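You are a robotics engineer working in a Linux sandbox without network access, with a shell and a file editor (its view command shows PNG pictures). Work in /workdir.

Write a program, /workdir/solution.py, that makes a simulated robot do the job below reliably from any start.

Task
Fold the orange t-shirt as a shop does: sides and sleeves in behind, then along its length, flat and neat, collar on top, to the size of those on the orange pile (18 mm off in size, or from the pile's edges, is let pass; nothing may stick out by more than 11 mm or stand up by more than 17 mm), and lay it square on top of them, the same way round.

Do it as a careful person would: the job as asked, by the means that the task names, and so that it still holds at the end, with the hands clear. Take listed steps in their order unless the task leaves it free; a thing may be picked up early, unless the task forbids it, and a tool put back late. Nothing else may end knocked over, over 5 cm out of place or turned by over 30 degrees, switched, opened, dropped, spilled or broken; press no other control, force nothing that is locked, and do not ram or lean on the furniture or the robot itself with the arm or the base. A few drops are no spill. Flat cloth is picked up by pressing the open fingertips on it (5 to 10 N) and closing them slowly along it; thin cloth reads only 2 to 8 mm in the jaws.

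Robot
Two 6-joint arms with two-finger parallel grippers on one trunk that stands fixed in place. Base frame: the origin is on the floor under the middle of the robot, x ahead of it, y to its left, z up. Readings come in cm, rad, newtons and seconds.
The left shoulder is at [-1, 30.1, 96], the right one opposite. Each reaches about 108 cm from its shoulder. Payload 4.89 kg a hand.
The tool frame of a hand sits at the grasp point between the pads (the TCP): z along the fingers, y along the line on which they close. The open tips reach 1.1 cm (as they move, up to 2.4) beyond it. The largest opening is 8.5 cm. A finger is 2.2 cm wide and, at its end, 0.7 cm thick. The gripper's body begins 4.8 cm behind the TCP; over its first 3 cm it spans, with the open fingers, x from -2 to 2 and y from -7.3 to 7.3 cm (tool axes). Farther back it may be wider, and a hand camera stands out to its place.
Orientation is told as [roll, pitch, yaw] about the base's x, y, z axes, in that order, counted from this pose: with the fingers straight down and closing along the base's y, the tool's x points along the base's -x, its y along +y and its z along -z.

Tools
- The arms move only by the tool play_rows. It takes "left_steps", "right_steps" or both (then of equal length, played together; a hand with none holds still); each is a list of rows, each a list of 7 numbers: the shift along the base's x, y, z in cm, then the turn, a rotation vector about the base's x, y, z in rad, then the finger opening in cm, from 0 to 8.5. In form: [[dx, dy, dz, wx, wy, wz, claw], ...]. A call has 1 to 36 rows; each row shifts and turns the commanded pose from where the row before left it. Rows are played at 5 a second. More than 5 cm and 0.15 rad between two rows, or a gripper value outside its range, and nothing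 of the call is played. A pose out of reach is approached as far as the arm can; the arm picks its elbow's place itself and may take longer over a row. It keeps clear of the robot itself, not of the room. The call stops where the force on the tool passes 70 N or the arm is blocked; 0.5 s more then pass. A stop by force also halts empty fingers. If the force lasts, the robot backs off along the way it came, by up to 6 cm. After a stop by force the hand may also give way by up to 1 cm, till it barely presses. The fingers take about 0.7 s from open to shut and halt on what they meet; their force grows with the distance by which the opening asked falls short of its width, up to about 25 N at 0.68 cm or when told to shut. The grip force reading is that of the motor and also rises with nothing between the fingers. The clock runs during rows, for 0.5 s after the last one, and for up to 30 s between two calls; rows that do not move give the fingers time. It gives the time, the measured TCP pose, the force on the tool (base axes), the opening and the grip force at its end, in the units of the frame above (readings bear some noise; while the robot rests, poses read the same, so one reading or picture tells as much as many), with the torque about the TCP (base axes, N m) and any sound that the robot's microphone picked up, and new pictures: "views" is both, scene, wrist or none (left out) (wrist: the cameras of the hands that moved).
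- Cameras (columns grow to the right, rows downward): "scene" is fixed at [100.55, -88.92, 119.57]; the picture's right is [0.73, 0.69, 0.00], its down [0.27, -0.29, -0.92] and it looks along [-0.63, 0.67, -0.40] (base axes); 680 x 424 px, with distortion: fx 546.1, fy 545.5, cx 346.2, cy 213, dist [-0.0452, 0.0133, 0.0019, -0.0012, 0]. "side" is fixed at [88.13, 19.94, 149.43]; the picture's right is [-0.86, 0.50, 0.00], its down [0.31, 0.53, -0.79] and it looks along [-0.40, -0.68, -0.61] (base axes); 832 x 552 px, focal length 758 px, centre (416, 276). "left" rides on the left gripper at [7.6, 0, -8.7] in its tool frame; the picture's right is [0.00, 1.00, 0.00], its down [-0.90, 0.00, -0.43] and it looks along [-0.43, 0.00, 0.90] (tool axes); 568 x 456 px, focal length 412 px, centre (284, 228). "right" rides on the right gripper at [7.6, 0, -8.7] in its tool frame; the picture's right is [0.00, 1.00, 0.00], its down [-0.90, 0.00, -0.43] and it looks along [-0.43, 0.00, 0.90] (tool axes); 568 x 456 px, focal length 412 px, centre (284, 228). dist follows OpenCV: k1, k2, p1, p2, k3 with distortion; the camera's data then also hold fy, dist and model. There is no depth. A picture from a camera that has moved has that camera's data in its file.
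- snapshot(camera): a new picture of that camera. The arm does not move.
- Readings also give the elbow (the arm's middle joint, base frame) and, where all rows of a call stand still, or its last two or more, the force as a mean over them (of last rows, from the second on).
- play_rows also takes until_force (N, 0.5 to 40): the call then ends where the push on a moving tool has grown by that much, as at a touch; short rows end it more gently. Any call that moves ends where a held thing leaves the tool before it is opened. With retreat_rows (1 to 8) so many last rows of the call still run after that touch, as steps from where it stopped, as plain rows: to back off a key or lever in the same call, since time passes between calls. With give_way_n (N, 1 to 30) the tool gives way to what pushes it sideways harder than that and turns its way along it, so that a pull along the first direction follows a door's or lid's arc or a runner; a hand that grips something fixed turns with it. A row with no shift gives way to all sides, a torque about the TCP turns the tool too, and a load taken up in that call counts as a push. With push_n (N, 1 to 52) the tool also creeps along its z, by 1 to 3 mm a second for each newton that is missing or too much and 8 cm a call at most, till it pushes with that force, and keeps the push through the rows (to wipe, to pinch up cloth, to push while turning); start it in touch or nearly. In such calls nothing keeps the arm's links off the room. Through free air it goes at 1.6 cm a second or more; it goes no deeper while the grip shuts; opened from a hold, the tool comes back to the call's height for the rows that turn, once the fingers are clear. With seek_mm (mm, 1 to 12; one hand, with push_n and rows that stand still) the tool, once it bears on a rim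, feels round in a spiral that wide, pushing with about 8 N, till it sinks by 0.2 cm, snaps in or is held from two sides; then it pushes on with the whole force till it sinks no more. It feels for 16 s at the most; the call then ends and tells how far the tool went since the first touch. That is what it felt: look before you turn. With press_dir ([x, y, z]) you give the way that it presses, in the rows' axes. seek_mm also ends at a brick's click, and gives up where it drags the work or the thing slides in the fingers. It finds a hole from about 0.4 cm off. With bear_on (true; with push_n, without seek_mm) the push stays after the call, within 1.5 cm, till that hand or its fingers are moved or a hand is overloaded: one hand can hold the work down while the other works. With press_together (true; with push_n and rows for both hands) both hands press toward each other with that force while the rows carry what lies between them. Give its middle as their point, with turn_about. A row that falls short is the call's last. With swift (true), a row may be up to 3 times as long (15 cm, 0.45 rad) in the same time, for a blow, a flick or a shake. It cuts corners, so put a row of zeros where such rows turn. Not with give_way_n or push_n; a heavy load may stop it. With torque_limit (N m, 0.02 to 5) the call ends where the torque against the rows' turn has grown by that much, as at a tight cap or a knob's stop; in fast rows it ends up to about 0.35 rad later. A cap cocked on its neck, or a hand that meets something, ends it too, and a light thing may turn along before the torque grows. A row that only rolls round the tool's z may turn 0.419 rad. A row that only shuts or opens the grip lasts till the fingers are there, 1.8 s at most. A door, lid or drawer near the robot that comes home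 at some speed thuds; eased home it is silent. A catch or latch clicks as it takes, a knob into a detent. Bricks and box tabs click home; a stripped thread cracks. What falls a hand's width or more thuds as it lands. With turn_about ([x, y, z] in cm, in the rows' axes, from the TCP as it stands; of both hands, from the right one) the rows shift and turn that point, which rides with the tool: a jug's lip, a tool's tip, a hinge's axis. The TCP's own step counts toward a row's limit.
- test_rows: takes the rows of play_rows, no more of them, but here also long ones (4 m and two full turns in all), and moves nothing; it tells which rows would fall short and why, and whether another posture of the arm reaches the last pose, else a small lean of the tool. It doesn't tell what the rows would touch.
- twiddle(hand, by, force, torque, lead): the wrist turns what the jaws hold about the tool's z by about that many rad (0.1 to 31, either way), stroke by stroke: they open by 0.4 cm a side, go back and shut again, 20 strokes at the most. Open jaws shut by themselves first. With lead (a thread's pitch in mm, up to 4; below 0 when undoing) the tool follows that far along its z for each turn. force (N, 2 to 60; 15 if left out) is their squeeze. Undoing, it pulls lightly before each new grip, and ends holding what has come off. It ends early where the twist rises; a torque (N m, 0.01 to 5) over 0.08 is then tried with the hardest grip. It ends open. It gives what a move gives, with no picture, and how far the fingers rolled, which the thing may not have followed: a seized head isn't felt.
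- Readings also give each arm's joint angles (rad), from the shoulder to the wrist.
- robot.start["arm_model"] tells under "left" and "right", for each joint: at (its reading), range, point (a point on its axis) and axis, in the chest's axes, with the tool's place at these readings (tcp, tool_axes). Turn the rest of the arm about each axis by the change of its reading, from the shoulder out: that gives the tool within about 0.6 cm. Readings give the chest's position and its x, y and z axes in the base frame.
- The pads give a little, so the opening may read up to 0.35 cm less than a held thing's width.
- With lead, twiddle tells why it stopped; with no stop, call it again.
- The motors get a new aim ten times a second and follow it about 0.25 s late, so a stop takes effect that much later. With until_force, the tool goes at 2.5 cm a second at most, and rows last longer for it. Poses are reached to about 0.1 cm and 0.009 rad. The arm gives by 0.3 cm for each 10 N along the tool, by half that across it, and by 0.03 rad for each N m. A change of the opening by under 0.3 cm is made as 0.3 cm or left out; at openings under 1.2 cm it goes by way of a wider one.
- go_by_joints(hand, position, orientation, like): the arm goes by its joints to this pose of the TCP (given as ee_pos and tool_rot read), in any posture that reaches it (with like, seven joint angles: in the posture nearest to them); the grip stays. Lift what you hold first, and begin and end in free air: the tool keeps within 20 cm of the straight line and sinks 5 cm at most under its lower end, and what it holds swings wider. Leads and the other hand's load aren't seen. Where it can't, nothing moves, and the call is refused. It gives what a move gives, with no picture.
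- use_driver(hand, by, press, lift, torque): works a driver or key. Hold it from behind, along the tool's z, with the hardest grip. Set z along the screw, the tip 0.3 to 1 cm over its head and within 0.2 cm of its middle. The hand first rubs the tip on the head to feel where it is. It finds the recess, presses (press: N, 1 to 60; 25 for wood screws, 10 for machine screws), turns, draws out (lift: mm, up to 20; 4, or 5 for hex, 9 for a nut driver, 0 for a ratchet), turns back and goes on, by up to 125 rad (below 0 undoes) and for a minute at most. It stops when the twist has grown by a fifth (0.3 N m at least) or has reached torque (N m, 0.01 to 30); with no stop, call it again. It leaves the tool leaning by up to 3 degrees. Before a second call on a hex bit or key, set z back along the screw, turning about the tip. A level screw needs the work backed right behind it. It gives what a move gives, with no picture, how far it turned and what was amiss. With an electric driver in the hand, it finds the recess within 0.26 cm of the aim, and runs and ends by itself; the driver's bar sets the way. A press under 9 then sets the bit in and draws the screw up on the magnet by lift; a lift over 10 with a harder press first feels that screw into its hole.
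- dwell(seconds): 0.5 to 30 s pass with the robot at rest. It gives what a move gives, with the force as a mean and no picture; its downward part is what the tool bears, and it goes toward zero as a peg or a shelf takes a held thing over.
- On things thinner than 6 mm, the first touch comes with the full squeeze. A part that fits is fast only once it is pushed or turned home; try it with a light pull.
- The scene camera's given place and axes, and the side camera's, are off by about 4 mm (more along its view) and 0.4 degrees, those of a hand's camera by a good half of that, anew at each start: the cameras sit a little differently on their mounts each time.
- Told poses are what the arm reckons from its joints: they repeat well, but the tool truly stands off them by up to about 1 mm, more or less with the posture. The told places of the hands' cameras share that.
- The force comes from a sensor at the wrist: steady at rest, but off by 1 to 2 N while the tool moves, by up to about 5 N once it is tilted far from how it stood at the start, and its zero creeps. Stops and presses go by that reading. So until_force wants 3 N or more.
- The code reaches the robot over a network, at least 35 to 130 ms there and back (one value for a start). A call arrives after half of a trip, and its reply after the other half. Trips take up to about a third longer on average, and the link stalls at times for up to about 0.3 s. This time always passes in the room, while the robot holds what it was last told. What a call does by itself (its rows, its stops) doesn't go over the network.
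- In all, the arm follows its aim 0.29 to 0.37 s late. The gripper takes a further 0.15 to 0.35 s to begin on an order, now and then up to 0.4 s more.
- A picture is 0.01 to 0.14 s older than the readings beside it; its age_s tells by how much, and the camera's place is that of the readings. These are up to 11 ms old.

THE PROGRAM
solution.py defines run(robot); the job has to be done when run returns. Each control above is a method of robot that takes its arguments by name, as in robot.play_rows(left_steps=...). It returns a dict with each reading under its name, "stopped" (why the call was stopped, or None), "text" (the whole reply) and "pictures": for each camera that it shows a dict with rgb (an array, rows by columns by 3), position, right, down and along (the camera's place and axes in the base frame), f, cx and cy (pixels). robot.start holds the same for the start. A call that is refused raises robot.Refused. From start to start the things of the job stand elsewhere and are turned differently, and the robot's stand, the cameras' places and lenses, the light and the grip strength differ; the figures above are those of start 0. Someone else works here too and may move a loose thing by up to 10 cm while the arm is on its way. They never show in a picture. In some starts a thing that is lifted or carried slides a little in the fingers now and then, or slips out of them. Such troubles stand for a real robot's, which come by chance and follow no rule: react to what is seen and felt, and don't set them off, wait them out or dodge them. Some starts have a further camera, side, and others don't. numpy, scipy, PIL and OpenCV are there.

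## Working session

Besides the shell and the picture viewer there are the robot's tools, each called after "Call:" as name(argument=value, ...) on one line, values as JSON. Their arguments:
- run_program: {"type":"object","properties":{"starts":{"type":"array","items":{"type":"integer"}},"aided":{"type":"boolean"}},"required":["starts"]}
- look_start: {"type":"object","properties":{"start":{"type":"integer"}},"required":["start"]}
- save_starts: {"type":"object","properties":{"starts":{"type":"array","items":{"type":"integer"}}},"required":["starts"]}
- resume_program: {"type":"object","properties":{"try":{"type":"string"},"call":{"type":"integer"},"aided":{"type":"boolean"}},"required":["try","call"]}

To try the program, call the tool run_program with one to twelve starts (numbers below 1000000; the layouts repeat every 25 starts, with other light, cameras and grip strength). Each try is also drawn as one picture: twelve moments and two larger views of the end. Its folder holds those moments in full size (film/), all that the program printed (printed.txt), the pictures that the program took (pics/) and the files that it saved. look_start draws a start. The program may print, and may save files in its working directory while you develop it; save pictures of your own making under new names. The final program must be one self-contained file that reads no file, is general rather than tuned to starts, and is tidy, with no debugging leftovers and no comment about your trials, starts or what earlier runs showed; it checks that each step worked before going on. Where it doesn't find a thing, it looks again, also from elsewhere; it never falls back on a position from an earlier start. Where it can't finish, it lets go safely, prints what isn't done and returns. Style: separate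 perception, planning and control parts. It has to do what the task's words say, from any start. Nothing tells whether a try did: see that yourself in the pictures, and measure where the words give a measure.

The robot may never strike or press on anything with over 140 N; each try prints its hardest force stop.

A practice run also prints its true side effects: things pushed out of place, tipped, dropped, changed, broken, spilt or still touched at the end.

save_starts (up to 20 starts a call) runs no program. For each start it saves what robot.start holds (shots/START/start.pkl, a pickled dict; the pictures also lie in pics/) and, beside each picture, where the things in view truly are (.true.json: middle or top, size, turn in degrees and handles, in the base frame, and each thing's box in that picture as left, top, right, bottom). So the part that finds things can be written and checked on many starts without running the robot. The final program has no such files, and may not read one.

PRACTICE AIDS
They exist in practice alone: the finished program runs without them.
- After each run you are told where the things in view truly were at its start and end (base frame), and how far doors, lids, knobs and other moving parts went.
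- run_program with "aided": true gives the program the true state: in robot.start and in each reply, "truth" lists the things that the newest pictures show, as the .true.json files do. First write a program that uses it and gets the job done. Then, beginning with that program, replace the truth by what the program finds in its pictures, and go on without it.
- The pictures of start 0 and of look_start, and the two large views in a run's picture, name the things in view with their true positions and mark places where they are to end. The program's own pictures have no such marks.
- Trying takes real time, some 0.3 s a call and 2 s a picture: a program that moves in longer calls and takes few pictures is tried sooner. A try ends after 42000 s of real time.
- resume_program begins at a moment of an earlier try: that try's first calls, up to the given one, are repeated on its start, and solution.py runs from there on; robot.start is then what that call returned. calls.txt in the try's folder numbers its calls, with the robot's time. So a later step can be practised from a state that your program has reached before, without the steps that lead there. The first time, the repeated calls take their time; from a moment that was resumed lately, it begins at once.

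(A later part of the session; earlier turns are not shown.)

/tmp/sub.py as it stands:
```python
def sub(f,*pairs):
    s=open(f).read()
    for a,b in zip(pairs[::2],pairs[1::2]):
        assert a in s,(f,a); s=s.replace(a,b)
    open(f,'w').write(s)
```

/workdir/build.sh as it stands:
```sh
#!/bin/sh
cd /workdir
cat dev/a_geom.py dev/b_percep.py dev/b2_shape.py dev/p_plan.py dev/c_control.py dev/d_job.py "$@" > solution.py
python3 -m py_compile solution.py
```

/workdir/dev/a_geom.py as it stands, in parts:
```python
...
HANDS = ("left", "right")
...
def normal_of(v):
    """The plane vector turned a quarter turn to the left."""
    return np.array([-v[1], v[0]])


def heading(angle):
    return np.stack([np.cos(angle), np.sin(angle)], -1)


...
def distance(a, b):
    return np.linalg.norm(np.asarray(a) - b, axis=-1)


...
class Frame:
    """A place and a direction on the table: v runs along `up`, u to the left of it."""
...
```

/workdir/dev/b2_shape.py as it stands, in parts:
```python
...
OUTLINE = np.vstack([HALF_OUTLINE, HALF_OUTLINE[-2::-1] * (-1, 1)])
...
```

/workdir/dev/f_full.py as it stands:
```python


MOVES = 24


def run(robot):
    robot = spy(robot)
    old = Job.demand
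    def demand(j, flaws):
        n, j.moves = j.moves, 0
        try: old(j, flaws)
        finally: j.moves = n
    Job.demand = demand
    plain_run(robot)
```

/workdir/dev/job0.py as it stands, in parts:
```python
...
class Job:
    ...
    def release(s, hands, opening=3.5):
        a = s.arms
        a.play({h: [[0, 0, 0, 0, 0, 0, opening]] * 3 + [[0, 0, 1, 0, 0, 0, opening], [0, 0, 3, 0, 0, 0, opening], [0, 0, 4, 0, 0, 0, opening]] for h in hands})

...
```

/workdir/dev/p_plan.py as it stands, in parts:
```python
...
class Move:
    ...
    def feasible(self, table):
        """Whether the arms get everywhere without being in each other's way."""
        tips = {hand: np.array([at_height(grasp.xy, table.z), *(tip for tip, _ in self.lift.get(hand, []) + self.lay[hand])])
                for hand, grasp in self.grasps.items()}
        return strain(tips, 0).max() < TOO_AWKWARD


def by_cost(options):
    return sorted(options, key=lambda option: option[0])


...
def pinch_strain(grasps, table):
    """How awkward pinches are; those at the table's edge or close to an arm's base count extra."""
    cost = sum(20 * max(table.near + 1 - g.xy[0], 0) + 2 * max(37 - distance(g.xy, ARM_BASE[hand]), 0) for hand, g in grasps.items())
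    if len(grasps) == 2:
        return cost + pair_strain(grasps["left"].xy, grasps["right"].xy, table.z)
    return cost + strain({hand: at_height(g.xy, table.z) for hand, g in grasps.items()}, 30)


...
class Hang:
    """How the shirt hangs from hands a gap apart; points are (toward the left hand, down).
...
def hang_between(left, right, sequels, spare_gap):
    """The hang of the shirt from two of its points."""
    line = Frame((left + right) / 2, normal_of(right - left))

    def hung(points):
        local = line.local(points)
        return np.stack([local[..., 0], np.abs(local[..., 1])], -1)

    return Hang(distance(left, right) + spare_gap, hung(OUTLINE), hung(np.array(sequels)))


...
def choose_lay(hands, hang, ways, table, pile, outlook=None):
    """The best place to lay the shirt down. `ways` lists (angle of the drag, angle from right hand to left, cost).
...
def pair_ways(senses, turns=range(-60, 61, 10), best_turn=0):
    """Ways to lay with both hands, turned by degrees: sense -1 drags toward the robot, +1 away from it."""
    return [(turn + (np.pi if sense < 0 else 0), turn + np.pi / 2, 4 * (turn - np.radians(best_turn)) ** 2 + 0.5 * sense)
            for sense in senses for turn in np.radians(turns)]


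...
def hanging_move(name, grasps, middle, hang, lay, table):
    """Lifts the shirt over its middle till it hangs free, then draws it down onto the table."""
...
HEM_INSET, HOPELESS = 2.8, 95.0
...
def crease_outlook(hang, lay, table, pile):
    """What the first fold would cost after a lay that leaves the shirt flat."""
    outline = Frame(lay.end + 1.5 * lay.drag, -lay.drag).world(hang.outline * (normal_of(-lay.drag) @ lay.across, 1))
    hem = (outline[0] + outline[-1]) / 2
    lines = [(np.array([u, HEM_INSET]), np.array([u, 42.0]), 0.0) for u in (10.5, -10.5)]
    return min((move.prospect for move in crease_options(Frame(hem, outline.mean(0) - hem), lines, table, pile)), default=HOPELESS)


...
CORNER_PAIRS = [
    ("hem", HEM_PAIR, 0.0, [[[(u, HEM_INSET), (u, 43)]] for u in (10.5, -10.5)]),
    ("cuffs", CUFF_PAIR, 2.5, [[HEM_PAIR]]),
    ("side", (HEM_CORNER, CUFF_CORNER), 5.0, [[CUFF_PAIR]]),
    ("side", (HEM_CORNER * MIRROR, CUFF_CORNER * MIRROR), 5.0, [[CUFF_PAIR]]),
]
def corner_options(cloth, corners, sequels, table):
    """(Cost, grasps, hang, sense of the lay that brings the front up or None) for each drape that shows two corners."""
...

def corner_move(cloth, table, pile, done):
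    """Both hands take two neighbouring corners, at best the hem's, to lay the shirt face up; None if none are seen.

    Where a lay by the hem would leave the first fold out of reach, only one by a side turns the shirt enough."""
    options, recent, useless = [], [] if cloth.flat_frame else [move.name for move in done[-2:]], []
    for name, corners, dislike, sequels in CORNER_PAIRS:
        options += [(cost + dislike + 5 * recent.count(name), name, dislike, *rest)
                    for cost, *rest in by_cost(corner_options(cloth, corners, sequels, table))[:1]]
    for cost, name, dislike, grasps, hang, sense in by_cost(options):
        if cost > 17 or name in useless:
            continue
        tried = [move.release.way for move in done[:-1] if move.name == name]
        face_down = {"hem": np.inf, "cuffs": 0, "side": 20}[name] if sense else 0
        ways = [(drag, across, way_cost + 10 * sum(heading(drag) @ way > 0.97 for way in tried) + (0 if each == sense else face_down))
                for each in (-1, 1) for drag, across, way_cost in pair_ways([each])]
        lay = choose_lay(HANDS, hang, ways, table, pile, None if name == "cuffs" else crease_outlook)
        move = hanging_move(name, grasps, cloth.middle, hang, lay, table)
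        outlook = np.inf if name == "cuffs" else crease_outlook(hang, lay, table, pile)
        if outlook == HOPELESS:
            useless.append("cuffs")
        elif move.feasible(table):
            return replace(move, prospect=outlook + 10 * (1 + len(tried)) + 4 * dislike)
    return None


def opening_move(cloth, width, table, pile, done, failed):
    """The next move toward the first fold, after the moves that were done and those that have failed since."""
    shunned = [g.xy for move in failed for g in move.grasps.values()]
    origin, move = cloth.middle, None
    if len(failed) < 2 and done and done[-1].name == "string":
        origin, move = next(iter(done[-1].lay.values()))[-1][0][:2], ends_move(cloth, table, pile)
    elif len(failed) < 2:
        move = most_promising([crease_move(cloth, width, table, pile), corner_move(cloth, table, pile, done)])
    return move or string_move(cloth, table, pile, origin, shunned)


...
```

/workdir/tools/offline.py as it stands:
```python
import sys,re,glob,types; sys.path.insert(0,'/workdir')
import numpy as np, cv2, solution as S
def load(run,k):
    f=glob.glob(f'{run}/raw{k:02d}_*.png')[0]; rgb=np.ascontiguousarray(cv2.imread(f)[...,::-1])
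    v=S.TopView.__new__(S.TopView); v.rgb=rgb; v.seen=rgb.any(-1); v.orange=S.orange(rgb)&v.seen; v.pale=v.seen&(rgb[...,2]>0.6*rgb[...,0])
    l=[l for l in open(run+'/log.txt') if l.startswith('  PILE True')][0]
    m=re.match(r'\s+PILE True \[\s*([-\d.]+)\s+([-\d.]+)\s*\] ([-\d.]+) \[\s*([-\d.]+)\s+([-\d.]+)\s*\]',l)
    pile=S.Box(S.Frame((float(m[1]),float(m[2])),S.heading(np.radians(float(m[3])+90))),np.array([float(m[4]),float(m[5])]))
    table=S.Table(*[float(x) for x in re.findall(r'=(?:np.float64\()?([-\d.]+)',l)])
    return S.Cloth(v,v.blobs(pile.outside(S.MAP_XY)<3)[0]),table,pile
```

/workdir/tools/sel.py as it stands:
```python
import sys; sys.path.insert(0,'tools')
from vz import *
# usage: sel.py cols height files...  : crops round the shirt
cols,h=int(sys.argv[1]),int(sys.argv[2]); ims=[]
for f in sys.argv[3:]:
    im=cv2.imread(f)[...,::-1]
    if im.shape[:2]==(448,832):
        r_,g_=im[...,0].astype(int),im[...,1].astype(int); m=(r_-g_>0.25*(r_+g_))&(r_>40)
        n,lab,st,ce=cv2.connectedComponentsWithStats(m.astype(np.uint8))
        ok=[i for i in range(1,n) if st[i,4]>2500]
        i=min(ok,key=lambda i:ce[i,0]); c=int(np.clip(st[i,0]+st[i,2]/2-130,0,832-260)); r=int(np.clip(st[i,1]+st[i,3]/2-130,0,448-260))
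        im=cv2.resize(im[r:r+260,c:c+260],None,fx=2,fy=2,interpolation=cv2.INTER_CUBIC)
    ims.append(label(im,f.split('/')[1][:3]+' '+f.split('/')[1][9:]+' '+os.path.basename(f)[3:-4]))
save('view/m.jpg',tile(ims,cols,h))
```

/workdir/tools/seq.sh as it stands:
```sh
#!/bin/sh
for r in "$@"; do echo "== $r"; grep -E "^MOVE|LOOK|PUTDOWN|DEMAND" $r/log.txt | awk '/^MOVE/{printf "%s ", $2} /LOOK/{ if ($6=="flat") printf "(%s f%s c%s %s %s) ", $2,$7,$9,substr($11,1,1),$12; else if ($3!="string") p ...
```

```bash
cd /workdir && cat > /tmp/e3.py <<'EOF'
import sys; sys.path.insert(0,'/tmp')
from sub import sub
P='/workdir/dev/p_plan.py'
sub(P,'''    """The hang of the shirt from two of its points."""
    line = Frame((left + right) / 2, normal_of(right - left))
''','''    """The hang of the shirt from two of its points; a wide span sags."""
    line, gap = Frame((left + right) / 2, normal_of(right - left)), distance(left, right) + spare_gap
''','''    return Hang(distance(left, right) + spare_gap, hung(OUTLINE), hung(np.array(sequels)))''',
'''    return Hang(gap, hung(OUTLINE) + (0, 0.4 * max(gap - 42, 0)), hung(np.array(sequels)))''')
EOF
python3 /tmp/e3.py; ./build.sh dev/x_debug.py dev/f_full.py; cat > tools/replan.py <<'EOF'
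import sys,re,time; sys.path.insert(0,'/workdir'); sys.path.insert(0,'tools')
import numpy as np, solution as S
from offline import load
for run in sys.argv[1:]:
    L=open(run+'/log.txt').read().split('\n'); print('==',run)
    for i,l in enumerate(L):
        if 'LOOK' in l and 'flat' in l:
            k=int(l.split()[1]); c,t,p=load(run,k); t0=time.time()
            old=next((x.split()[1] for x in L[i:] if x.startswith('MOVE')),None)
            m=S.opening_move(c,20.6,t,p,[],[])
            print(k,*l.split()[9:],'| was',old,'now',m.name,'%.0f'%m.prospect,{h:(g.xy.round().tolist(),m.lay[h][-1][0][:2].round().tolist()) for h,g in m.grasps.items()},np.round(m.release.way,1),'%.0fs'%(time.time()-t0),flush=True)
EOF
(python3 tools/replan.py runs/041_start262 > /tmp/r1.txt & python3 tools/replan.py runs/041_start237 runs/041_start231 > /tmp/r2.txt; wait); cat /tmp/r1.txt /tmp/r2.txt
```

```text
== runs/041_start262
4 face_up None | was hem now hem 65 {'left': ([61.0, 49.0], [101.0, 39.0]), 'right': ([66.0, 17.0], [85.0, 11.0])} [ 0.9 -0.5] 6s
5 face_up True | was hem now string inf {'left': ([70.0, 58.0], [68.0, 13.0])} [ 0. -1.] 5s
6 face_up True FLAT | was hem now string inf {'left': ([79.0, 63.0], [68.0, 13.0])} [ 0. -1.] 11s
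7 face_up True FLAT | was hem now string inf {'left': ([79.0, 63.0], [68.0, 13.0])} [ 0. -1.] 11s
8 face_up True FLAT | was string now string inf {'left': ([79.0, 63.0], [68.0, 13.0])} [ 0. -1.] 11s
10 face_up None | was cuffs now cuffs inf {'left': ([62.0, 52.0], [95.0, 61.0]), 'right': ([85.0, 9.0], [86.0, 14.0])} [ 1.  -0.2] 1s
11 face_up None | was hem now hem 65 {'left': ([59.0, 59.0], [101.0, 39.0]), 'right': ([56.0, 27.0], [85.0, 12.0])} [ 0.9 -0.5] 5s
12 face_up False FLAT | was hem now side 67 {'left': ([50.0, 19.0], [81.0, 61.0]), 'right': ([85.0, 11.0], [50.0, 43.0])} [-0.5  0.9] 10s
13 face_up True FLAT | was hem now string inf {'left': ([79.0, 64.0], [68.0, 13.0])} [ 0. -1.] 11s
14 face_up True FLAT | was hem now string inf {'left': ([78.0, 65.0], [68.0, 13.0])} [ 0. -1.] 11s
15 face_up True FLAT | was hem now string inf {'left': ([50.0, 37.0], [68.0, 13.0])} [ 0. -1.] 10s
16 face_up True FLAT | was hem now string inf {'left': ([50.0, 37.0], [68.0, 13.0])} [ 0. -1.] 11s
17 face_up True FLAT | was hem now string inf {'left': ([52.0, 47.0], [68.0, 13.0])} [ 0. -1.] 11s
18 face_up True FLAT | was hem now string inf {'left': ([52.0, 47.0], [68.0, 13.0])} [ 0. -1.] 11s
19 face_up True FLAT | was hem now string inf {'left': ([50.0, 37.0], [68.0, 13.0])} [ 0. -1.] 10s
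20 face_up True FLAT | was hem now string inf {'left': ([50.0, 37.0], [68.0, 13.0])} [ 0. -1.] 10s
21 face_up True FLAT | was hem now string inf {'left': ([51.0, 28.0], [68.0, 13.0])} [ 0. -1.] 10s
22 face_up True FLAT | was hem now string inf {'left': ([61.0, 58.0], [68.0, 13.0])} [ 0. -1.] 11s
23 face_up True FLAT | was hem now string inf {'left': ([78.0, 64.0], [68.0, 13.0])} [ 0. -1.] 10s
24 face_up True FLAT | was hem now string inf {'left': ([78.0, 64.0], [68.0, 13.0])} [ 0. -1.] 10s
25 face_up True FLAT | was hem now string inf {'left': ([77.0, 64.0], [68.0, 13.0])} [ 0. -1.] 10s
26 face_up True FLAT | was hem now string inf {'left': ([78.0, 64.0], [68.0, 13.0])} [ 0. -1.] 10s
27 face_up True FLAT | was hem now string inf {'left': ([69.0, 62.0], [68.0, 13.0])} [ 0. -1.] 10s
28 face_up True FLAT | was hem now string inf {'left': ([71.0, 61.0], [68.0, 13.0])} [ 0. -1.] 10s
29 face_up True FLAT | was hem now string inf {'left': ([61.0, 58.0], [68.0, 13.0])} [ 0. -1.] 10s
30 face_up True FLAT | was None now string inf {'left': ([60.0, 58.0], [68.0, 13.0])} [ 0. -1.] 10s
== runs/041_start237
3 face_up True | was side now side 59 {'left': ([66.0, 55.0], [74.0, 61.0]), 'right': ([65.0, 20.0], [47.0, 39.0])} [-0.6  0.8] 10s
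4 face_up True | was cuffs now cuffs inf {'left': ([50.0, 51.0], [95.0, 62.0]), 'right': ([87.0, 20.0], [86.0, 14.0])} [ 1.  -0.2] 1s
5 face_up None | was hem now hem 68 {'left': ([60.0, 57.0], [100.0, 39.0]), 'right': ([56.0, 28.0], [86.0, 13.0])} [ 0.9 -0.5] 5s
6 face_up None | was hem now hem 68 {'left': ([61.0, 57.0], [100.0, 38.0]), 'right': ([57.0, 28.0], [86.0, 14.0])} [ 0.9 -0.5] 5s
7 face_up None | was string now hem 68 {'left': ([60.0, 57.0], [100.0, 38.0]), 'right': ([57.0, 28.0], [86.0, 14.0])} [ 0.9 -0.5] 5s
9 face_up None | was cuffs now cuffs inf {'left': ([64.0, 52.0], [95.0, 61.0]), 'right': ([84.0, 10.0], [86.0, 15.0])} [ 1.  -0.2] 1s
10 face_up None | was hem now hem 68 {'left': ([68.0, 60.0], [100.0, 39.0]), 'right': ([57.0, 32.0], [86.0, 13.0])} [ 0.9 -0.5] 5s
11 face_up False FLAT | was hem now string inf {'left': ([70.0, 59.0], [68.0, 14.0])} [ 0. -1.] 5s
12 face_up True FLAT | was hem now string inf {'left': ([76.0, 63.0], [68.0, 14.0])} [ 0. -1.] 10s
13 face_up True FLAT | was hem now string inf {'left': ([79.0, 63.0], [68.0, 14.0])} [ 0. -1.] 10s
14 face_up True FLAT | was hem now string inf {'left': ([79.0, 63.0], [68.0, 14.0])} [ 0. -1.] 10s
15 face_up True FLAT | was hem now string inf {'left': ([79.0, 63.0], [68.0, 14.0])} [ 0. -1.] 10s
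16 face_up True FLAT | was hem now string inf {'left': ([79.0, 63.0], [68.0, 14.0])} [ 0. -1.] 10s
17 face_up True FLAT | was hem now string inf {'left': ([79.0, 63.0], [68.0, 14.0])} [ 0. -1.] 10s
18 face_up True FLAT | was hem now string inf {'left': ([51.0, 48.0], [68.0, 14.0])} [ 0. -1.] 10s
19 face_up True FLAT | was string now string inf {'left': ([79.0, 63.0], [68.0, 14.0])} [ 0. -1.] 10s
21 face_up None | was string now string inf {'left': ([93.0, 62.0], [68.0, 14.0])} [ 0. -1.] 0s
23 face_up None | was cuffs now cuffs inf {'left': ([93.0, 62.0], [94.0, 61.0]), 'right': ([60.0, 29.0], [87.0, 15.0])} [ 1.  -0.2] 1s
24 face_up None | was hem now hem 68 {'left': ([61.0, 58.0], [100.0, 38.0]), 'right': ([58.0, 30.0], [86.0, 14.0])} [ 0.9 -0.5] 5s
25 face_up True | was hem now hem 54 {'left': ([100.0, 39.0], [100.0, 31.0]), 'right': ([87.0, 12.0], [81.0, 9.0])} [ 0.8 -0.6] 5s
26 face_up True FLAT | was crease now crease 47 {'left': ([54.0, 33.0], [77.0, 52.0]), 'right': ([85.0, 11.0], [94.0, 18.0])} [0.9 0.4] 6s
== runs/041_start231
4 face_up None | was cuffs now cuffs inf {'left': ([64.0, 34.0], [91.0, 42.0]), 'right': ([88.0, -8.0], [91.0, -6.0])} [1. 0.] 1s
5 face_up None | was hem now hem 42 {'left': ([58.0, 36.0], [100.0, 15.0]), 'right': ([60.0, 7.0], [86.0, -10.0])} [ 0.9 -0.5] 6s
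6 face_up False FLAT | was cuffs now cuffs inf {'left': ([74.0, 40.0], [91.0, 42.0]), 'right': ([52.0, -3.0], [91.0, -6.0])} [1. 0.] 1s
7 face_up None | was hem now hem 42 {'left': ([86.0, 28.0], [101.0, 16.0]), 'right': ([86.0, -3.0], [86.0, -10.0])} [ 0.9 -0.5] 6s
8 face_up False | was side now side 62 {'left': ([57.0, 7.0], [98.0, 33.0]), 'right': ([78.0, -15.0], [103.0, 3.0])} [1.  0.2] 6s
9 face_up True | was string now string inf {'left': ([61.0, 20.0], [68.0, -6.0])} [ 0. -1.] 1s
11 face_up True | was side now side 79 {'left': ([97.0, 39.0], [81.0, 62.0]), 'right': ([64.0, 28.0], [51.0, 45.0])} [-0.5  0.9] 6s
12 face_up False FLAT | was cuffs now cuffs inf {'left': ([51.0, 23.0], [91.0, 41.0]), 'right': ([88.0, -7.0], [91.0, -6.0])} [1. 0.] 1s
13 face_up None | was hem now hem 42 {'left': ([69.0, 38.0], [100.0, 15.0]), 'right': ([59.0, 10.0], [86.0, -10.0])} [ 0.9 -0.5] 6s
14 face_up True FLAT | was crease now hem 34 {'left': ([49.0, 31.0], [51.0, 29.0]), 'right': ([50.0, 3.0], [51.0, 1.0])} [-1.  0.] 8s
```

```bash
cd /workdir && cat > /tmp/c2.py <<'EOF'
import sys; sys.path.insert(0,'/workdir'); sys.path.insert(0,'tools')
import numpy as np, solution as S
from offline import load
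for run,k in (('runs/041_start262',13),('runs/041_start262',12),('runs/041_start237',11),('runs/041_start262',20)):
    c,t,p=load(run,k); print(run,k,t,p.frame.origin)
    for name,corners,dis,seq in S.CORNER_PAIRS:
        for cost,grasps,hang,sense in S.by_cost(S.corner_options(c,corners,seq,t))[:1]:
            print(' ',name,round(cost,1),{h:g.xy.round().tolist() for h,g in grasps.items()},sense,'pinch',round(S.pinch_strain(grasps,t),1))
            if name=='cuffs': continue
            for s in (-1,1):
                lay=S.choose_lay(S.HANDS,hang,S.pair_ways([s]),t,p,S.crease_outlook)
                print('      ',s,lay.end,lay.drag.round(1),round(lay.cost),round(S.crease_outlook(hang,lay,t,p)),S.hanging_move(name,grasps,c.middle,hang,lay,t).feasible(t))
EOF
python3 /tmp/c2.py; python3 tools/sel.py 3 420 runs/041_start262/top1[123]_* runs/041_start237/top1[01]_* runs/041_start237/top26*
```

```text
runs/041_start262 13 Table(z=74.03988046744588, near=45.5, far=117.25, left=80.0) [ 80.6 -10.8]
  hem 6.5 {'left': [79.0, 64.0], 'right': [53.0, 48.0]} -1 pinch 15.1
       -1 [65.5 55.2] [-0.5  0.9] 15 95 True
       1 [90.5 19.2] [ 0.8 -0.6] 29 43 True
  cuffs 8.6 {'left': [101.0, 35.0], 'right': [63.0, 14.0]} 1 pinch 6.2
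  side 15.6 {'left': [53.0, 48.0], 'right': [63.0, 14.0]} -1 pinch 0.0
       -1 [65.5 52.2] [-0.5  0.9] 23 37 True
       1 [98.  28.2] [1. 0.] 69 37 True
  side 3.8 {'left': [53.0, 48.0], 'right': [63.0, 14.0]} -1 pinch 0.0
       -1 [65.5 58.2] [-0.5  0.9] 20 95 True
       1 [100.5  25.2] [ 0.9 -0.5] 21 95 True
runs/041_start262 12 Table(z=74.03988046744588, near=45.5, far=117.25, left=80.0) [ 80.6 -10.8]
  hem 6.4 {'left': [100.0, 38.0], 'right': [85.0, 11.0]} -1 pinch 10.5
       -1 [65.5 55.2] [-0.5  0.9] 15 95 True
       1 [90.5 19.2] [ 0.8 -0.6] 29 43 True
  cuffs 5.0 {'left': [73.0, 63.0], 'right': [50.0, 19.0]} 1 pinch 0.0
  side 6.6 {'left': [50.0, 19.0], 'right': [85.0, 11.0]} 1 pinch 7.5
       -1 [65.5 52.2] [-0.5  0.9] 23 37 True
       1 [98.  28.2] [1. 0.] 69 37 True
  side 20.8 {'left': [50.0, 19.0], 'right': [85.0, 11.0]} 1 pinch 7.5
       -1 [65.5 58.2] [-0.5  0.9] 20 95 True
       1 [100.5  25.2] [ 0.9 -0.5] 21 95 True
runs/041_start237 11 Table(z=74.04994526693469, near=45.5, far=116.5, left=79.5) [ 80.5 -10. ]
  hem 9.1 {'left': [100.0, 40.0], 'right': [86.0, 14.0]} -1 pinch 15.0
       -1 [65.5 56. ] [-0.5  0.9] 16 95 True
       1 [90.5 20. ] [ 0.8 -0.6] 31 44 True
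  cuffs 11.1 {'left': [70.0, 59.0], 'right': [54.0, 22.0]} 1 pinch 0.0
  side 12.3 {'left': [54.0, 22.0], 'right': [86.0, 14.0]} 1 pinch 11.9
       -1 [60.5 50. ] [-0.6  0.8] 35 29 True
       1 [98. 26.] [ 1.  -0.2] 70 37 True
  side 18.3 {'left': [55.0, 22.0], 'right': [86.0, 14.0]} None pinch 11.9
       -1 [65.5 59. ] [-0.5  0.9] 20 95 True
       1 [98. 26.] [ 0.9 -0.3] 21 95 True
runs/041_start262 20 Table(z=74.03988046744588, near=45.5, far=117.25, left=80.0) [ 80.6 -10.8]
  hem 5.8 {'left': [70.0, 61.0], 'right': [50.0, 37.0]} -1 pinch 1.5
       -1 [65.5 55.2] [-0.5  0.9] 15 95 True
       1 [90.5 19.2] [ 0.8 -0.6] 29 43 True
  cuffs 12.3 {'left': [102.0, 42.0], 'right': [75.0, 10.0]} 1 pinch 7.5
  side 15.9 {'left': [50.0, 37.0], 'right': [75.0, 10.0]} -1 pinch 0.0
       -1 [65.5 52.2] [-0.5  0.9] 23 37 True
       1 [98.  28.2] [1. 0.] 69 37 True
  side 6.4 {'left': [51.0, 37.0], 'right': [75.0, 10.0]} -1 pinch 0.0
       -1 [65.5 58.2] [-0.5  0.9] 20 95 True
       1 [100.5  25.2] [ 0.9 -0.5] 21 95 True
```

View /workdir/view/m.jpg

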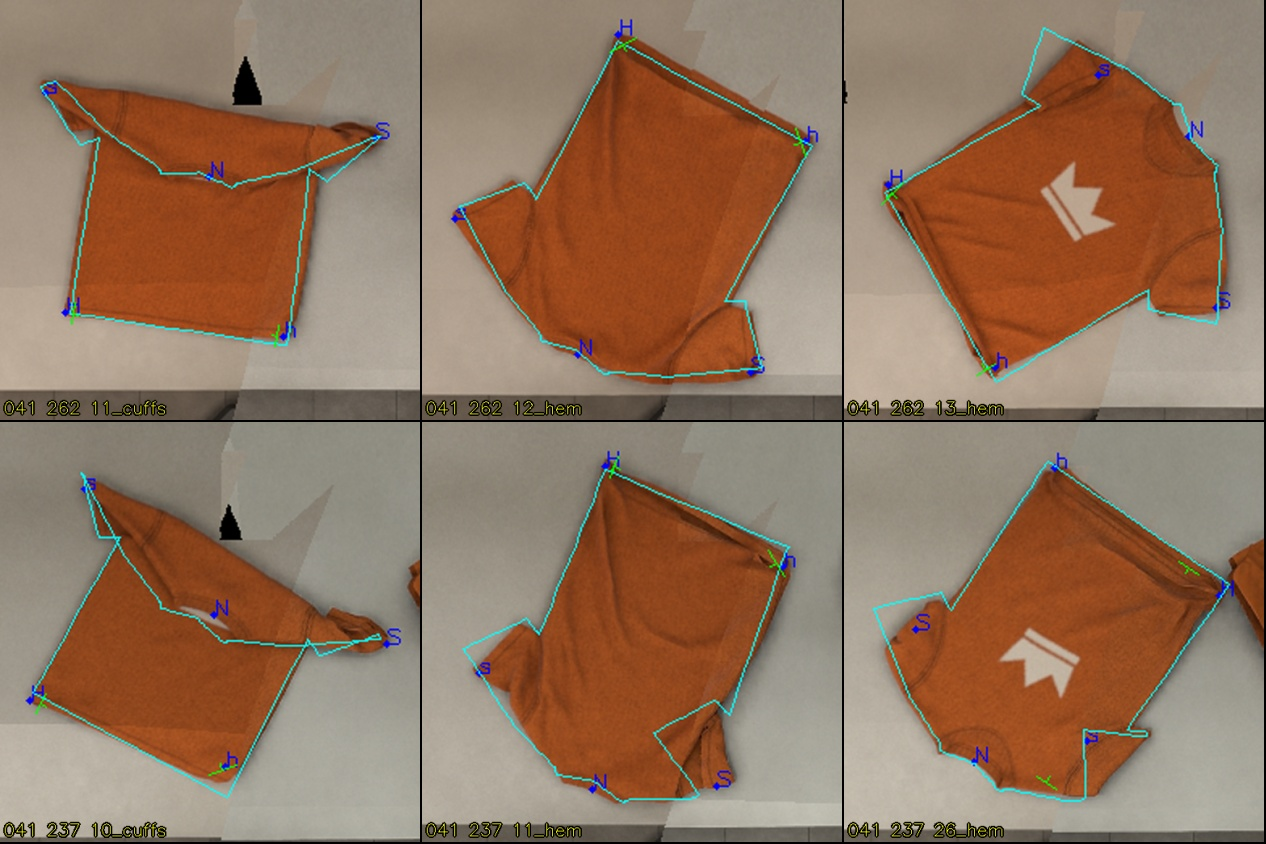

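```bash
cd /workdir && cat > /tmp/e4.py <<'EOF'
import sys; sys.path.insert(0,'/tmp')
from sub import sub
P='/workdir/dev/p_plan.py'
s=open(P).read()
a=s.index('def corner_move'); b=s.index('def opening_move')
new='''def corner_ways(name, sense, tried):
    """The ways to lay the shirt by two corners, given the sense that brings its front up and the drags already tried."""
    face_down = {"hem": np.inf, "cuffs": 0, "side": 20}[name] if sense else 0
    return [(drag, across, cost + 10 * sum(heading(drag) @ way > 0.97 for way in tried) + (0 if each == sense else face_down))
            for each in (-1, 1) for drag, across, cost in pair_ways([each])]


def corner_move(cloth, table, pile, done):
    """Both hands take two neighbouring corners, at best the hem's, to lay the shirt face up; None if none are seen.

    Where a lay by the hem would leave the first fold out of reach, only one by a side turns the shirt enough."""
    options, recent, must_turn = [], [] if cloth.flat_frame else [move.name for move in done[-2:]], False
    for name, corners, dislike, sequels in CORNER_PAIRS:
        options += [(cost + dislike + 5 * recent.count(name), name, dislike, *rest)
                    for cost, *rest in by_cost(corner_options(cloth, corners, sequels, table))[:1]]
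    for cost, name, dislike, grasps, hang, sense in by_cost(options):
        if cost > 17 + 3 * must_turn or (must_turn and name != "side"):
            continue
        tried = [move.release.way for move in done[:-1] if move.name == name]
        lay = choose_lay(HANDS, hang, corner_ways(name, sense, tried), table, pile, None if name == "cuffs" else crease_outlook)
        move = hanging_move(name, grasps, cloth.middle, hang, lay, table)
        outlook = np.inf if name == "cuffs" else crease_outlook(hang, lay, table, pile)
        if name == "hem" and outlook >= HOPELESS:
            must_turn = True
        elif move.feasible(table):
            return replace(move, prospect=outlook + 10 * (1 + len(tried)) + 4 * dislike)
    return None


'''
open(P,'w').write(s[:a]+new+s[b:])
EOF
python3 /tmp/e4.py; ./build.sh dev/x_debug.py dev/f_full.py; (python3 tools/replan.py runs/041_start237 runs/041_start234 > /tmp/r1.txt & python3 tools/replan.py runs/041_start225 runs/041_start242 runs/041_start232 > /tmp/r2.txt; wait); cat /tmp/r1.txt /tmp/r2.txt | cut -c1-190; grep -E "PUTDOWN" -B4 runs/041_start262/log.txt | cut -c1-330 | head -40
```

```text
== runs/041_start237
3 face_up True | was side now side 125 {'left': ([66.0, 55.0], [81.0, 68.0]), 'right': ([64.0, 20.0], [50.0, 50.0])} [-0.5  0.9] 5s
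4 face_up True | was cuffs now cuffs inf {'left': ([50.0, 51.0], [95.0, 62.0]), 'right': ([87.0, 20.0], [86.0, 14.0])} [ 1.  -0.2] 1s
5 face_up None | was hem now hem 68 {'left': ([60.0, 57.0], [100.0, 39.0]), 'right': ([56.0, 28.0], [86.0, 13.0])} [ 0.9 -0.5] 5s
6 face_up None | was hem now hem 68 {'left': ([61.0, 57.0], [100.0, 38.0]), 'right': ([57.0, 28.0], [86.0, 14.0])} [ 0.9 -0.5] 5s
7 face_up None | was string now hem 68 {'left': ([60.0, 57.0], [100.0, 38.0]), 'right': ([57.0, 28.0], [86.0, 14.0])} [ 0.9 -0.5] 5s
9 face_up None | was cuffs now cuffs inf {'left': ([64.0, 52.0], [95.0, 61.0]), 'right': ([84.0, 10.0], [86.0, 15.0])} [ 1.  -0.2] 1s
10 face_up None | was hem now hem 68 {'left': ([68.0, 60.0], [100.0, 39.0]), 'right': ([57.0, 32.0], [86.0, 13.0])} [ 0.9 -0.5] 5s
11 face_up False FLAT | was hem now side 59 {'left': ([54.0, 22.0], [73.0, 61.0]), 'right': ([86.0, 14.0], [48.0, 39.0])} [-0.6  0.8] 9s
12 face_up True FLAT | was hem now side 125 {'left': ([51.0, 48.0], [79.0, 67.0]), 'right': ([60.0, 18.0], [52.0, 51.0])} [-0.5  0.9] 9s
13 face_up True FLAT | was hem now side 125 {'left': ([52.0, 51.0], [80.0, 68.0]), 'right': ([59.0, 17.0], [51.0, 50.0])} [-0.5  0.9] 10s
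14 face_up True FLAT | was hem now side 125 {'left': ([52.0, 51.0], [81.0, 68.0]), 'right': ([60.0, 17.0], [50.0, 50.0])} [-0.5  0.9] 9s
15 face_up True FLAT | was hem now side 125 {'left': ([52.0, 51.0], [81.0, 68.0]), 'right': ([60.0, 17.0], [50.0, 50.0])} [-0.5  0.9] 9s
16 face_up True FLAT | was hem now side 125 {'left': ([52.0, 51.0], [77.0, 65.0]), 'right': ([56.0, 25.0], [54.0, 53.0])} [-0.5  0.9] 10s
17 face_up True FLAT | was hem now string inf {'left': ([79.0, 63.0], [68.0, 14.0])} [ 0. -1.] 10s
18 face_up True FLAT | was hem now string inf {'left': ([51.0, 48.0], [68.0, 14.0])} [ 0. -1.] 11s
19 face_up True FLAT | was string now side 125 {'left': ([52.0, 48.0], [78.0, 66.0]), 'right': ([61.0, 20.0], [53.0, 52.0])} [-0.5  0.9] 11s
21 face_up None | was string now string inf {'left': ([93.0, 62.0], [68.0, 14.0])} [ 0. -1.] 0s
23 face_up None | was cuffs now cuffs inf {'left': ([93.0, 62.0], [94.0, 61.0]), 'right': ([60.0, 29.0], [87.0, 15.0])} [ 1.  -0.2] 1s
24 face_up None | was hem now hem 68 {'left': ([61.0, 58.0], [100.0, 38.0]), 'right': ([58.0, 30.0], [86.0, 14.0])} [ 0.9 -0.5] 5s
25 face_up True | was hem now hem 54 {'left': ([100.0, 39.0], [100.0, 31.0]), 'right': ([87.0, 12.0], [81.0, 9.0])} [ 0.8 -0.6] 6s
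26 face_up True FLAT | was crease now crease 47 {'left': ([54.0, 33.0], [77.0, 52.0]), 'right': ([85.0, 11.0], [94.0, 18.0])} [0.9 0.4] 6s
== runs/041_start234
3 face_up None | was hem now hem 15 {'left': ([70.0, 26.0], [87.0, 27.0]), 'right': ([52.0, 4.0], [73.0, 3.0])} [ 0.9 -0.5] 7s
4 face_up False | was hem now hem 15 {'left': ([58.0, 45.0], [87.0, 27.0]), 'right': ([38.0, 27.0], [73.0, 3.0])} [ 0.9 -0.5] 7s
5 face_up True FLAT | was crease now crease 10 {'left': ([43.0, 30.0], [58.0, 51.0]), 'right': ([75.0, 7.0], [83.0, 21.0])} [0.8 0.6] 7s
12 face_up None | was side now side 83 {'left': ([46.0, 44.0], [91.0, 37.0]), 'right': ([66.0, 15.0], [79.0, 5.0])} [ 0.9 -0.3] 6s
13 face_up False FLAT | was side now side 83 {'left': ([64.0, 49.0], [91.0, 36.0]), 'right': ([39.0, 28.0], [80.0, 5.0])} [ 0.9 -0.3] 6s
14 face_up False FLAT | was cuffs now cuffs inf {'left': ([39.0, 28.0], [40.0, 54.0]), 'right': ([81.0, 4.0], [40.0, 6.0])} [-1.  0.] 1s
15 face_up None | was hem now hem 15 {'left': ([73.0, 42.0], [88.0, 27.0]), 'right': ([73.0, 12.0], [73.0, 2.0])} [ 0.9 -0.5] 6s
16 face_up False FLAT | was hem now hem 16 {'left': ([88.0, 28.0], [35.0, 29.0]), 'right': ([72.0, 1.0], [46.0, 0.0])} [-0.9 -0.3] 6s
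17 face_up True FLAT | was crease now crease 9 {'left': ([71.0, 41.0], [62.0, 52.0]), 'right': ([36.0, 24.0], [84.0, 20.0])} [0.8 0.6] 7s
20 face_up False FLAT | was hem now hem 15 {'left': ([38.0, 32.0], [87.0, 27.0]), 'right': ([49.0, 5.0], [73.0, 2.0])} [ 0.9 -0.5] 6s
21 face_up True FLAT | was hem now hem 15 {'left': ([86.0, 27.0], [87.0, 27.0]), 'right': ([72.0, 2.0], [73.0, 3.0])} [ 0.9 -0.5] 6s
22 face_up True | was side now hem 15 {'left': ([86.0, 26.0], [86.0, 25.0]), 'right': ([73.0, 5.0], [74.0, 4.0])} [ 0.9 -0.5] 6s
23 face_up False | was cuffs now cuffs inf {'left': ([72.0, 54.0], [40.0, 49.0]), 'right': ([43.0, 26.0], [40.0, 10.0])} [-1.  0.] 1s
24 face_up False | was hem now hem 16 {'left': ([73.0, 47.0], [35.0, 29.0]), 'right': ([72.0, 17.0], [45.0, 1.0])} [-0.9 -0.3] 6s
25 face_up True FLAT | was crease now crease 9 {'left': ([76.0, 38.0], [61.0, 52.0]), 'right': ([38.0, 24.0], [84.0, 20.0])} [0.8 0.6] 6s
== runs/041_start225
3 face_up True | was hem now hem 36 {'left': ([68.0, 9.0], [51.0, -3.0]), 'right': ([62.0, -19.0], [50.0, -30.0])} [-1.  0.] 7s
4 face_up True FLAT | was crease now crease 33 {'left': ([52.0, -3.0], [61.0, 6.0]), 'right': ([93.0, -5.0], [50.0, -34.0])} [-1.   0.3] 7s
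7 face_up False FLAT | was cuffs now cuffs inf {'left': ([54.0, -15.0], [90.0, 10.0]), 'right': ([99.0, -33.0], [90.0, -38.0])} [1. 0.] 1s
8 face_up None | was hem now cuffs inf {'left': ([90.0, 9.0], [90.0, 12.0]), 'right': ([91.0, -42.0], [90.0, -39.0])} [1. 0.] 1s
9 face_up False | was string now hem 41 {'left': ([54.0, -12.0], [88.0, 11.0]), 'right': ([74.0, -35.0], [103.0, -15.0])} [0.9 0.5] 6s
11 face_up None | was side now side 81 {'left': ([63.0, -24.0], [87.0, 6.0]), 'right': ([92.0, -40.0], [104.0, -22.0])} [0.9 0.5] 6s
12 face_up None | was cuffs now cuffs inf {'left': ([88.0, 7.0], [90.0, 10.0]), 'right': ([53.0, -27.0], [90.0, -38.0])} [1. 0.] 1s
13 face_up False | was hem now hem 36 {'left': ([87.0, 3.0], [51.0, -2.0]), 'right': ([86.0, -27.0], [50.0, -32.0])} [-1.  0.] 7s
14 face_up True FLAT | was crease now crease 33 {'left': ([50.0, -4.0], [57.0, 6.0]), 'right': ([91.0, -3.0], [49.0, -34.0])} [-1.   0.2] 7s
== runs/041_start242
3 face_up None | was hem now hem 18 {'left': ([77.0, 12.0], [94.0, 17.0]), 'right': ([60.0, -15.0], [78.0, -10.0])} [ 0.9 -0.5] 6s
4 face_up False FLAT | was hem now hem 18 {'left': ([63.0, 35.0], [93.0, 16.0]), 'right': ([43.0, 14.0], [79.0, -9.0])} [ 0.9 -0.5] 7s
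5 face_up None | was string now string inf {'left': ([58.0, 17.0], [64.0, -11.0])} [ 0. -1.] 0s
7 face_up None | was cuffs now cuffs inf {'left': ([68.0, 24.0], [46.0, 36.0]), 'right': ([46.0, -19.0], [46.0, -11.0])} [-1.  0.] 1s
8 face_up None | was hem now hem 18 {'left': ([76.0, 27.0], [93.0, 16.0]), 'right': ([76.0, -3.0], [79.0, -9.0])} [ 0.9 -0.5] 6s
9 face_up False FLAT | was hem now hem 15 {'left': ([94.0, 18.0], [41.0, 8.0]), 'right': ([78.0, -10.0], [56.0, -19.0])} [-0.9 -0.5] 6s
10 face_up True FLAT | was crease now crease 10 {'left': ([75.0, 25.0], [64.0, 51.0]), 'right': ([44.0, 2.0], [88.0, 22.0])} [0.8 0.6] 7s
18 face_up True | was cuffs now cuffs inf {'left': ([43.0, 34.0], [46.0, 38.0]), 'right': ([75.0, -6.0], [46.0, -12.0])} [-1.  0.] 1s
19 face_up None | was hem now hem 18 {'left': ([78.0, 27.0], [94.0, 17.0]), 'right': ([76.0, -5.0], [78.0, -10.0])} [ 0.9 -0.5] 6s
20 face_up False FLAT | was hem now hem 15 {'left': ([93.0, 18.0], [41.0, 8.0]), 'right': ([78.0, -10.0], [56.0, -19.0])} [-0.9 -0.5] 7s
21 face_up True | was side now hem 15 {'left': ([42.0, 6.0], [41.0, 7.0]), 'right': ([56.0, -19.0], [56.0, -18.0])} [-0.9 -0.5] 7s
22 face_up False FLAT | was hem now hem 15 {'left': ([91.0, -12.0], [41.0, 8.0]), 'right': ([59.0, -13.0], [56.0, -19.0])} [-0.9 -0.5] 7s
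23 face_up True FLAT | was crease now crease 8 {'left': ([88.0, 7.0], [44.0, 31.0]), 'right': ([49.0, -3.0], [58.0, -6.0])} [-0.9 -0.3] 8s
26 face_up False | was cuffs now cuffs inf {'left': ([92.0, 25.0], [46.0, 37.0]), 'right': ([46.0, 7.0], [46.0, -12.0])} [-1.  0.] 1s
27 face_up None | was hem now hem 18 {'left': ([80.0, 29.0], [94.0, 17.0]), 'right': ([78.0, -3.0], [78.0, -10.0])} [ 0.9 -0.5] 7s
28 face_up False FLAT | was hem now hem 15 {'left': ([93.0, 18.0], [41.0, 8.0]), 'right': ([78.0, -10.0], [56.0, -19.0])} [-0.9 -0.5] 8s
29 face_up True FLAT | was crease now crease 13 {'left': ([88.0, 5.0], [41.0, 24.0]), 'right': ([54.0, -14.0], [56.0, -10.0])} [-0.9 -0.4] 8s
== runs/041_start232
3 face_up None | was string now string inf {'left': ([38.0, 55.0], [64.0, 8.0])} [ 0. -1.] 0s
5 face_up None | was hem now hem 21 {'left': ([58.0, 16.0], [34.0, 33.0]), 'right': ([32.0, 8.0], [38.0, 7.0])} [-1.  -0.2] 7s
6 face_up None | was side now hem 21 {'left': ([67.0, 38.0], [34.0, 33.0]), 'right': ([67.0, 12.0], [38.0, 7.0])} [-1.  -0.2] 6s
7 face_up True | was cuffs now side 48 {'left': ([82.0, 42.0], [68.0, 52.0]), 'right': ([83.0, 10.0], [84.0, 24.0])} [0.9 0.5] 6s
8 face_up True | was cuffs now cuffs inf {'left': ([30.0, 59.0], [31.0, 62.0]), 'right': ([61.0, 22.0], [31.0, 14.0])} [-1.  0.] 1s
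9 face_up None | was hem now hem 21 {'left': ([61.0, 47.0], [34.0, 33.0]), 'right': ([64.0, 20.0], [38.0, 7.0])} [-1.  -0.2] 6s
10 face_up False | was hem now hem 21 {'left': ([81.0, 26.0], [34.0, 34.0]), 'right': ([66.0, 1.0], [38.0, 6.0])} [-1.  -0.2] 6s
11 face_up True | was string now hem 29 {'left': ([56.0, 48.0], [80.0, 25.0]), 'right': ([73.0, 26.0], [67.0, 2.0])} [ 0.9 -0.5] 6s
13 face_up None | was cuffs now cuffs inf {'left': ([65.0, 31.0], [31.0, 60.0]), 'right': ([30.0, 2.0], [31.0, 15.0])} [-1.  0.] 1s
14 face_up None | was hem now hem 21 {'left': ([73.0, 36.0], [33.0, 34.0]), 'right': ([63.0, 8.0], [39.0, 5.0])} [-1.  -0.2] 6s
15 face_up True FLAT | was crease now hem 29 {'left': ([75.0, 46.0], [80.0, 25.0]), 'right': ([74.0, 18.0], [67.0, 2.0])} [ 0.9 -0.5] 7s
16 face_up True FLAT | was crease now hem 29 {'left': ([75.0, 46.0], [80.0, 26.0]), 'right': ([74.0, 18.0], [67.0, 2.0])} [ 0.9 -0.5] 7s
24 face_up None | was hem now hem 21 {'left': ([39.0, 51.0], [34.0, 34.0]), 'right': ([59.0, 30.0], [38.0, 6.0])} [-1.  -0.2] 6s
25 face_up True | was side now side 48 {'left': ([71.0, 20.0], [68.0, 52.0]), 'right': ([40.0, 5.0], [84.0, 23.0])} [0.9 0.5] 5s
26 face_up True | was cuffs now cuffs inf {'left': ([59.0, 54.0], [31.0, 62.0]), 'right': ([30.0, 14.0], [31.0, 13.0])} [-1.  0.] 1s
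27 face_up True | was hem now hem 29 {'left': ([64.0, 50.0], [81.0, 27.0]), 'right': ([65.0, 18.0], [66.0, 0.0])} [ 0.9 -0.5] 6s
28 face_up True FLAT | was crease now hem 29 {'left': ([81.0, 28.0], [81.0, 27.0]), 'right': ([66.0, 1.0], [66.0, 0.0])} [ 0.9 -0.5] 6s
MOVE hem {'left': ([78.7, 62.8], [78.5, 62.7, 75.3]), 'right': ([52.4, 47.3], [52.5, 47.7, 75.3])} way [-0.5   0.87] slack 1.5
#107 [1745s] t=217.4 n=16   L[76.5,59.1,100.3] [0.02,0.02,0.8] F[0.3,0.0,0.6] o4.64 g0.1 R[53.5,35.7,100.0] [0.1,-0.44,0.25] F[0.5,-0.5,1.1] o3.31 g0.0 left hand out of reach, approached as far as the arm can: row 10 (row 10: the arm would meet the other arm; short by 2.1 cm and 0.07 rad) right hand out of reach, approached as f
#108 [1746s] t=218.3 n=7   L[76.6,59.2,99.5] [0.02,0.02,0.81] F[0.1,0.3,0.2] o4.64 g0.0 R[53.4,36.1,99.3] [0.09,-0.44,0.26] F[0.9,-0.6,0.9] o3.31 g0.0 left hand out of reach, approached as far as the arm can: row 1 (row 1: the arm would meet the other arm; short by 1.0 cm and 0.017 rad) right hand out of reach, approached as far
#109 [1747s] t=219.1 n=7   L[76.6,59.3,98.9] [0.02,0.02,0.82] F[0.5,0.1,0.3] o4.64 g0.0 R[53.1,37.1,97.6] [0.09,-0.46,0.27] F[1.1,-0.6,1.1] o3.31 g0.0 left hand out of reach, approached as far as the arm can: row 1 (row 1: the arm would meet the other arm; short by 1.0 cm and 0.017 rad)
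PUTDOWN a place is out of reach
--
MOVE hem {'left': ([78.7, 62.8], [78.5, 62.7, 75.3]), 'right': ([52.4, 47.2], [52.5, 47.7, 75.3])} way [-0.5   0.87] slack 1.4
#116 [1762s] t=232.0 n=16   L[76.0,58.2,102.2] [0.04,0.04,0.75] F[0.5,0.5,0.2] o4.64 g0.0 R[53.0,35.4,100.4] [0.07,-0.4,0.25] F[0.6,-0.6,1.5] o3.28 g0.0 left hand out of reach, approached as far as the arm can: row 9 (row 9: the arm would meet the other arm; short by 1.0 cm and 0.035 rad)
#117 [1763s] t=232.8 n=7   L[76.1,58.4,101.3] [0.04,0.04,0.76] F[0.5,0.2,0.1] o4.64 g0.0 R[52.9,35.8,99.6] [0.07,-0.41,0.26] F[0.6,-1.1,1.3] o3.28 g0.0 left hand out of reach, approached as far as the arm can: row 1 (row 1: the arm would meet the other arm; short by 1.1 cm and 0.017 rad) right hand out of reach, approached as fa
#118 [1763s] t=233.7 n=7   L[76.1,58.4,100.9] [0.04,0.04,0.77] F[0.3,0.2,0.3] o4.64 g0.1 R[52.7,36.8,98.0] [0.07,-0.42,0.27] F[0.4,-0.5,1.5] o3.28 g0.1 left hand out of reach, approached as far as the arm can: row 1 (row 1: the arm would meet the other arm; short by 1.4 cm and 0.017 rad)
PUTDOWN a place is out of reach
--
#245 snap left
#246 snap right
  truth 15 hem {'own_corners': [[67.3, 62.1, 75.8], [48.5, 36.9, 75.0], [71.4, 10.6, 74.6], [102.7, 46.8, 74.5]], 'neck': [93.2, 20.0, 74.2], 'top_z': 77.1, 'lies_open': 0.94, 'corners': [[48.2, 36.7, 76.0], [74.8, 8.0, 75.1], [102.7, 46.8, 74.5], [68.1, 62.7, 74.2]]}
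  LOOK 15 hem area 1743 flat 0.924 creased 0.927 face_up True FLAT
PUTDOWN None
--
  truth 23 hem {'own_corners': [[78.3, 65.3, 76.6], [51.3, 48.7, 75.7], [66.0, 16.4, 74.5], [97.9, 35.8, 74.1]], 'neck': [89.7, 18.6, 74.2], 'top_z': 77.1, 'lies_open': 0.93, 'corners': [[50.9, 48.1, 74.9], [70.7, 11.9, 74.9], [103.6, 35.1, 74.8], [78.5, 66.2, 74.6]]}
  LOOK 23 hem area 1713 flat 0.907 creased 0.92 face_up True FLAT
MOVE hem {'left': ([78.1, 64.5], [78.6, 62.8, 75.3]), 'right': ([52.2, 48.0], [52.4, 47.7, 75.3])} way [-0.5   0.87] slack 1.3
#368 [6364s] t=790.3 n=16  stopped in row 12 (left hand): the arm was blocked (arm near the other arm); the commanded pose is now the measured one L[76.3,60.5,100.0] [0.03,0.02,0.88] F[0.2,2.0,-1.0] o4.64 g0.0 R[53.0,37.3,99.2] [0.08,-0.38,0.42] F[1.3,0.3,0.0] o3.28 g0.0 left hand out of reach, approached as far as the arm can: 
PUTDOWN stopped in row 12 (left hand): the arm was blocked (arm near the other arm); the commanded pose is now the measured one
--
#486 snap left
#487 snap right
  truth 30 hem {'own_corners': [[59.6, 59.9, 74.5], [47.9, 28.1, 74.7], [81.4, 12.6, 74.7], [91.4, 48.8, 74.1]], 'neck': [97.7, 29.5, 74.2], 'top_z': 76.6, 'lies_open': 0.92, 'corners': [[48.1, 27.7, 75.7], [86.4, 11.5, 74.8], [97.3, 51.2, 74.8], [59.6, 59.9, 74.5]]}
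  LOOK 30 hem area 1713 flat 0.914 creased 0.926 face_up True FLAT
PUTDOWN None
```

```bash
cd /workdir && (for k in 0 12 8; do python3 tools/mock.py $k 2>&1 | tail -3; done > /tmp/m1.txt & for k in 6 7 21; do python3 tools/mock.py $k 2>&1 | tail -3; done > /tmp/m2.txt; wait); cat /tmp/m1.txt /tmp/m2.txt; sh tools/seq.sh /tmp/mock/m_start{0,12,8,6,7,21}
```

```text
The shirt lies folded on the pile.
ok 0 356 17
The shirt lies folded on the pile.
ok 12 278 11
The shirt lies folded on the pile.
ok 8 271 18
The shirt lies folded on the pile.
ok 6 275 17
The shirt lies folded on the pile.
ok 7 267 11
The shirt lies folded on the pile.
ok 21 275 18
== /tmp/mock/m_start0
(1) string ends (3 f0.79 c0.993 N ) hem (4 f0.987 c0.987 T FLAT) crease (5) side (6) length (7) (8) stack !PUT[] 
== /tmp/mock/m_start12
(1) string ends (3 f0.778 c0.985 N ) hem (4 f0.986 c0.986 T FLAT) crease (5) side (6) length (7) stack !PUT[] 
== /tmp/mock/m_start8
(1) string ends (3 f0.778 c0.986 N ) hem (4 f0.986 c0.986 T FLAT) crease (5) side (6) length (7) stack !PUT[] 
== /tmp/mock/m_start6
(1) string ends (3 f0.777 c0.985 N ) hem (4 f0.987 c0.987 T FLAT) crease (5) side (6) length (7) stack !PUT[] 
== /tmp/mock/m_start7
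(1) string ends (3 f0.777 c0.985 N ) hem (4 f0.988 c0.988 T FLAT) crease (5) side (6) length (7) stack !PUT[] 
== /tmp/mock/m_start21
(1) string ends (3 f0.778 c0.994 N ) hem (4 f0.987 c0.987 T FLAT) crease (5) side (6) length (7) stack !PUT[] 
```

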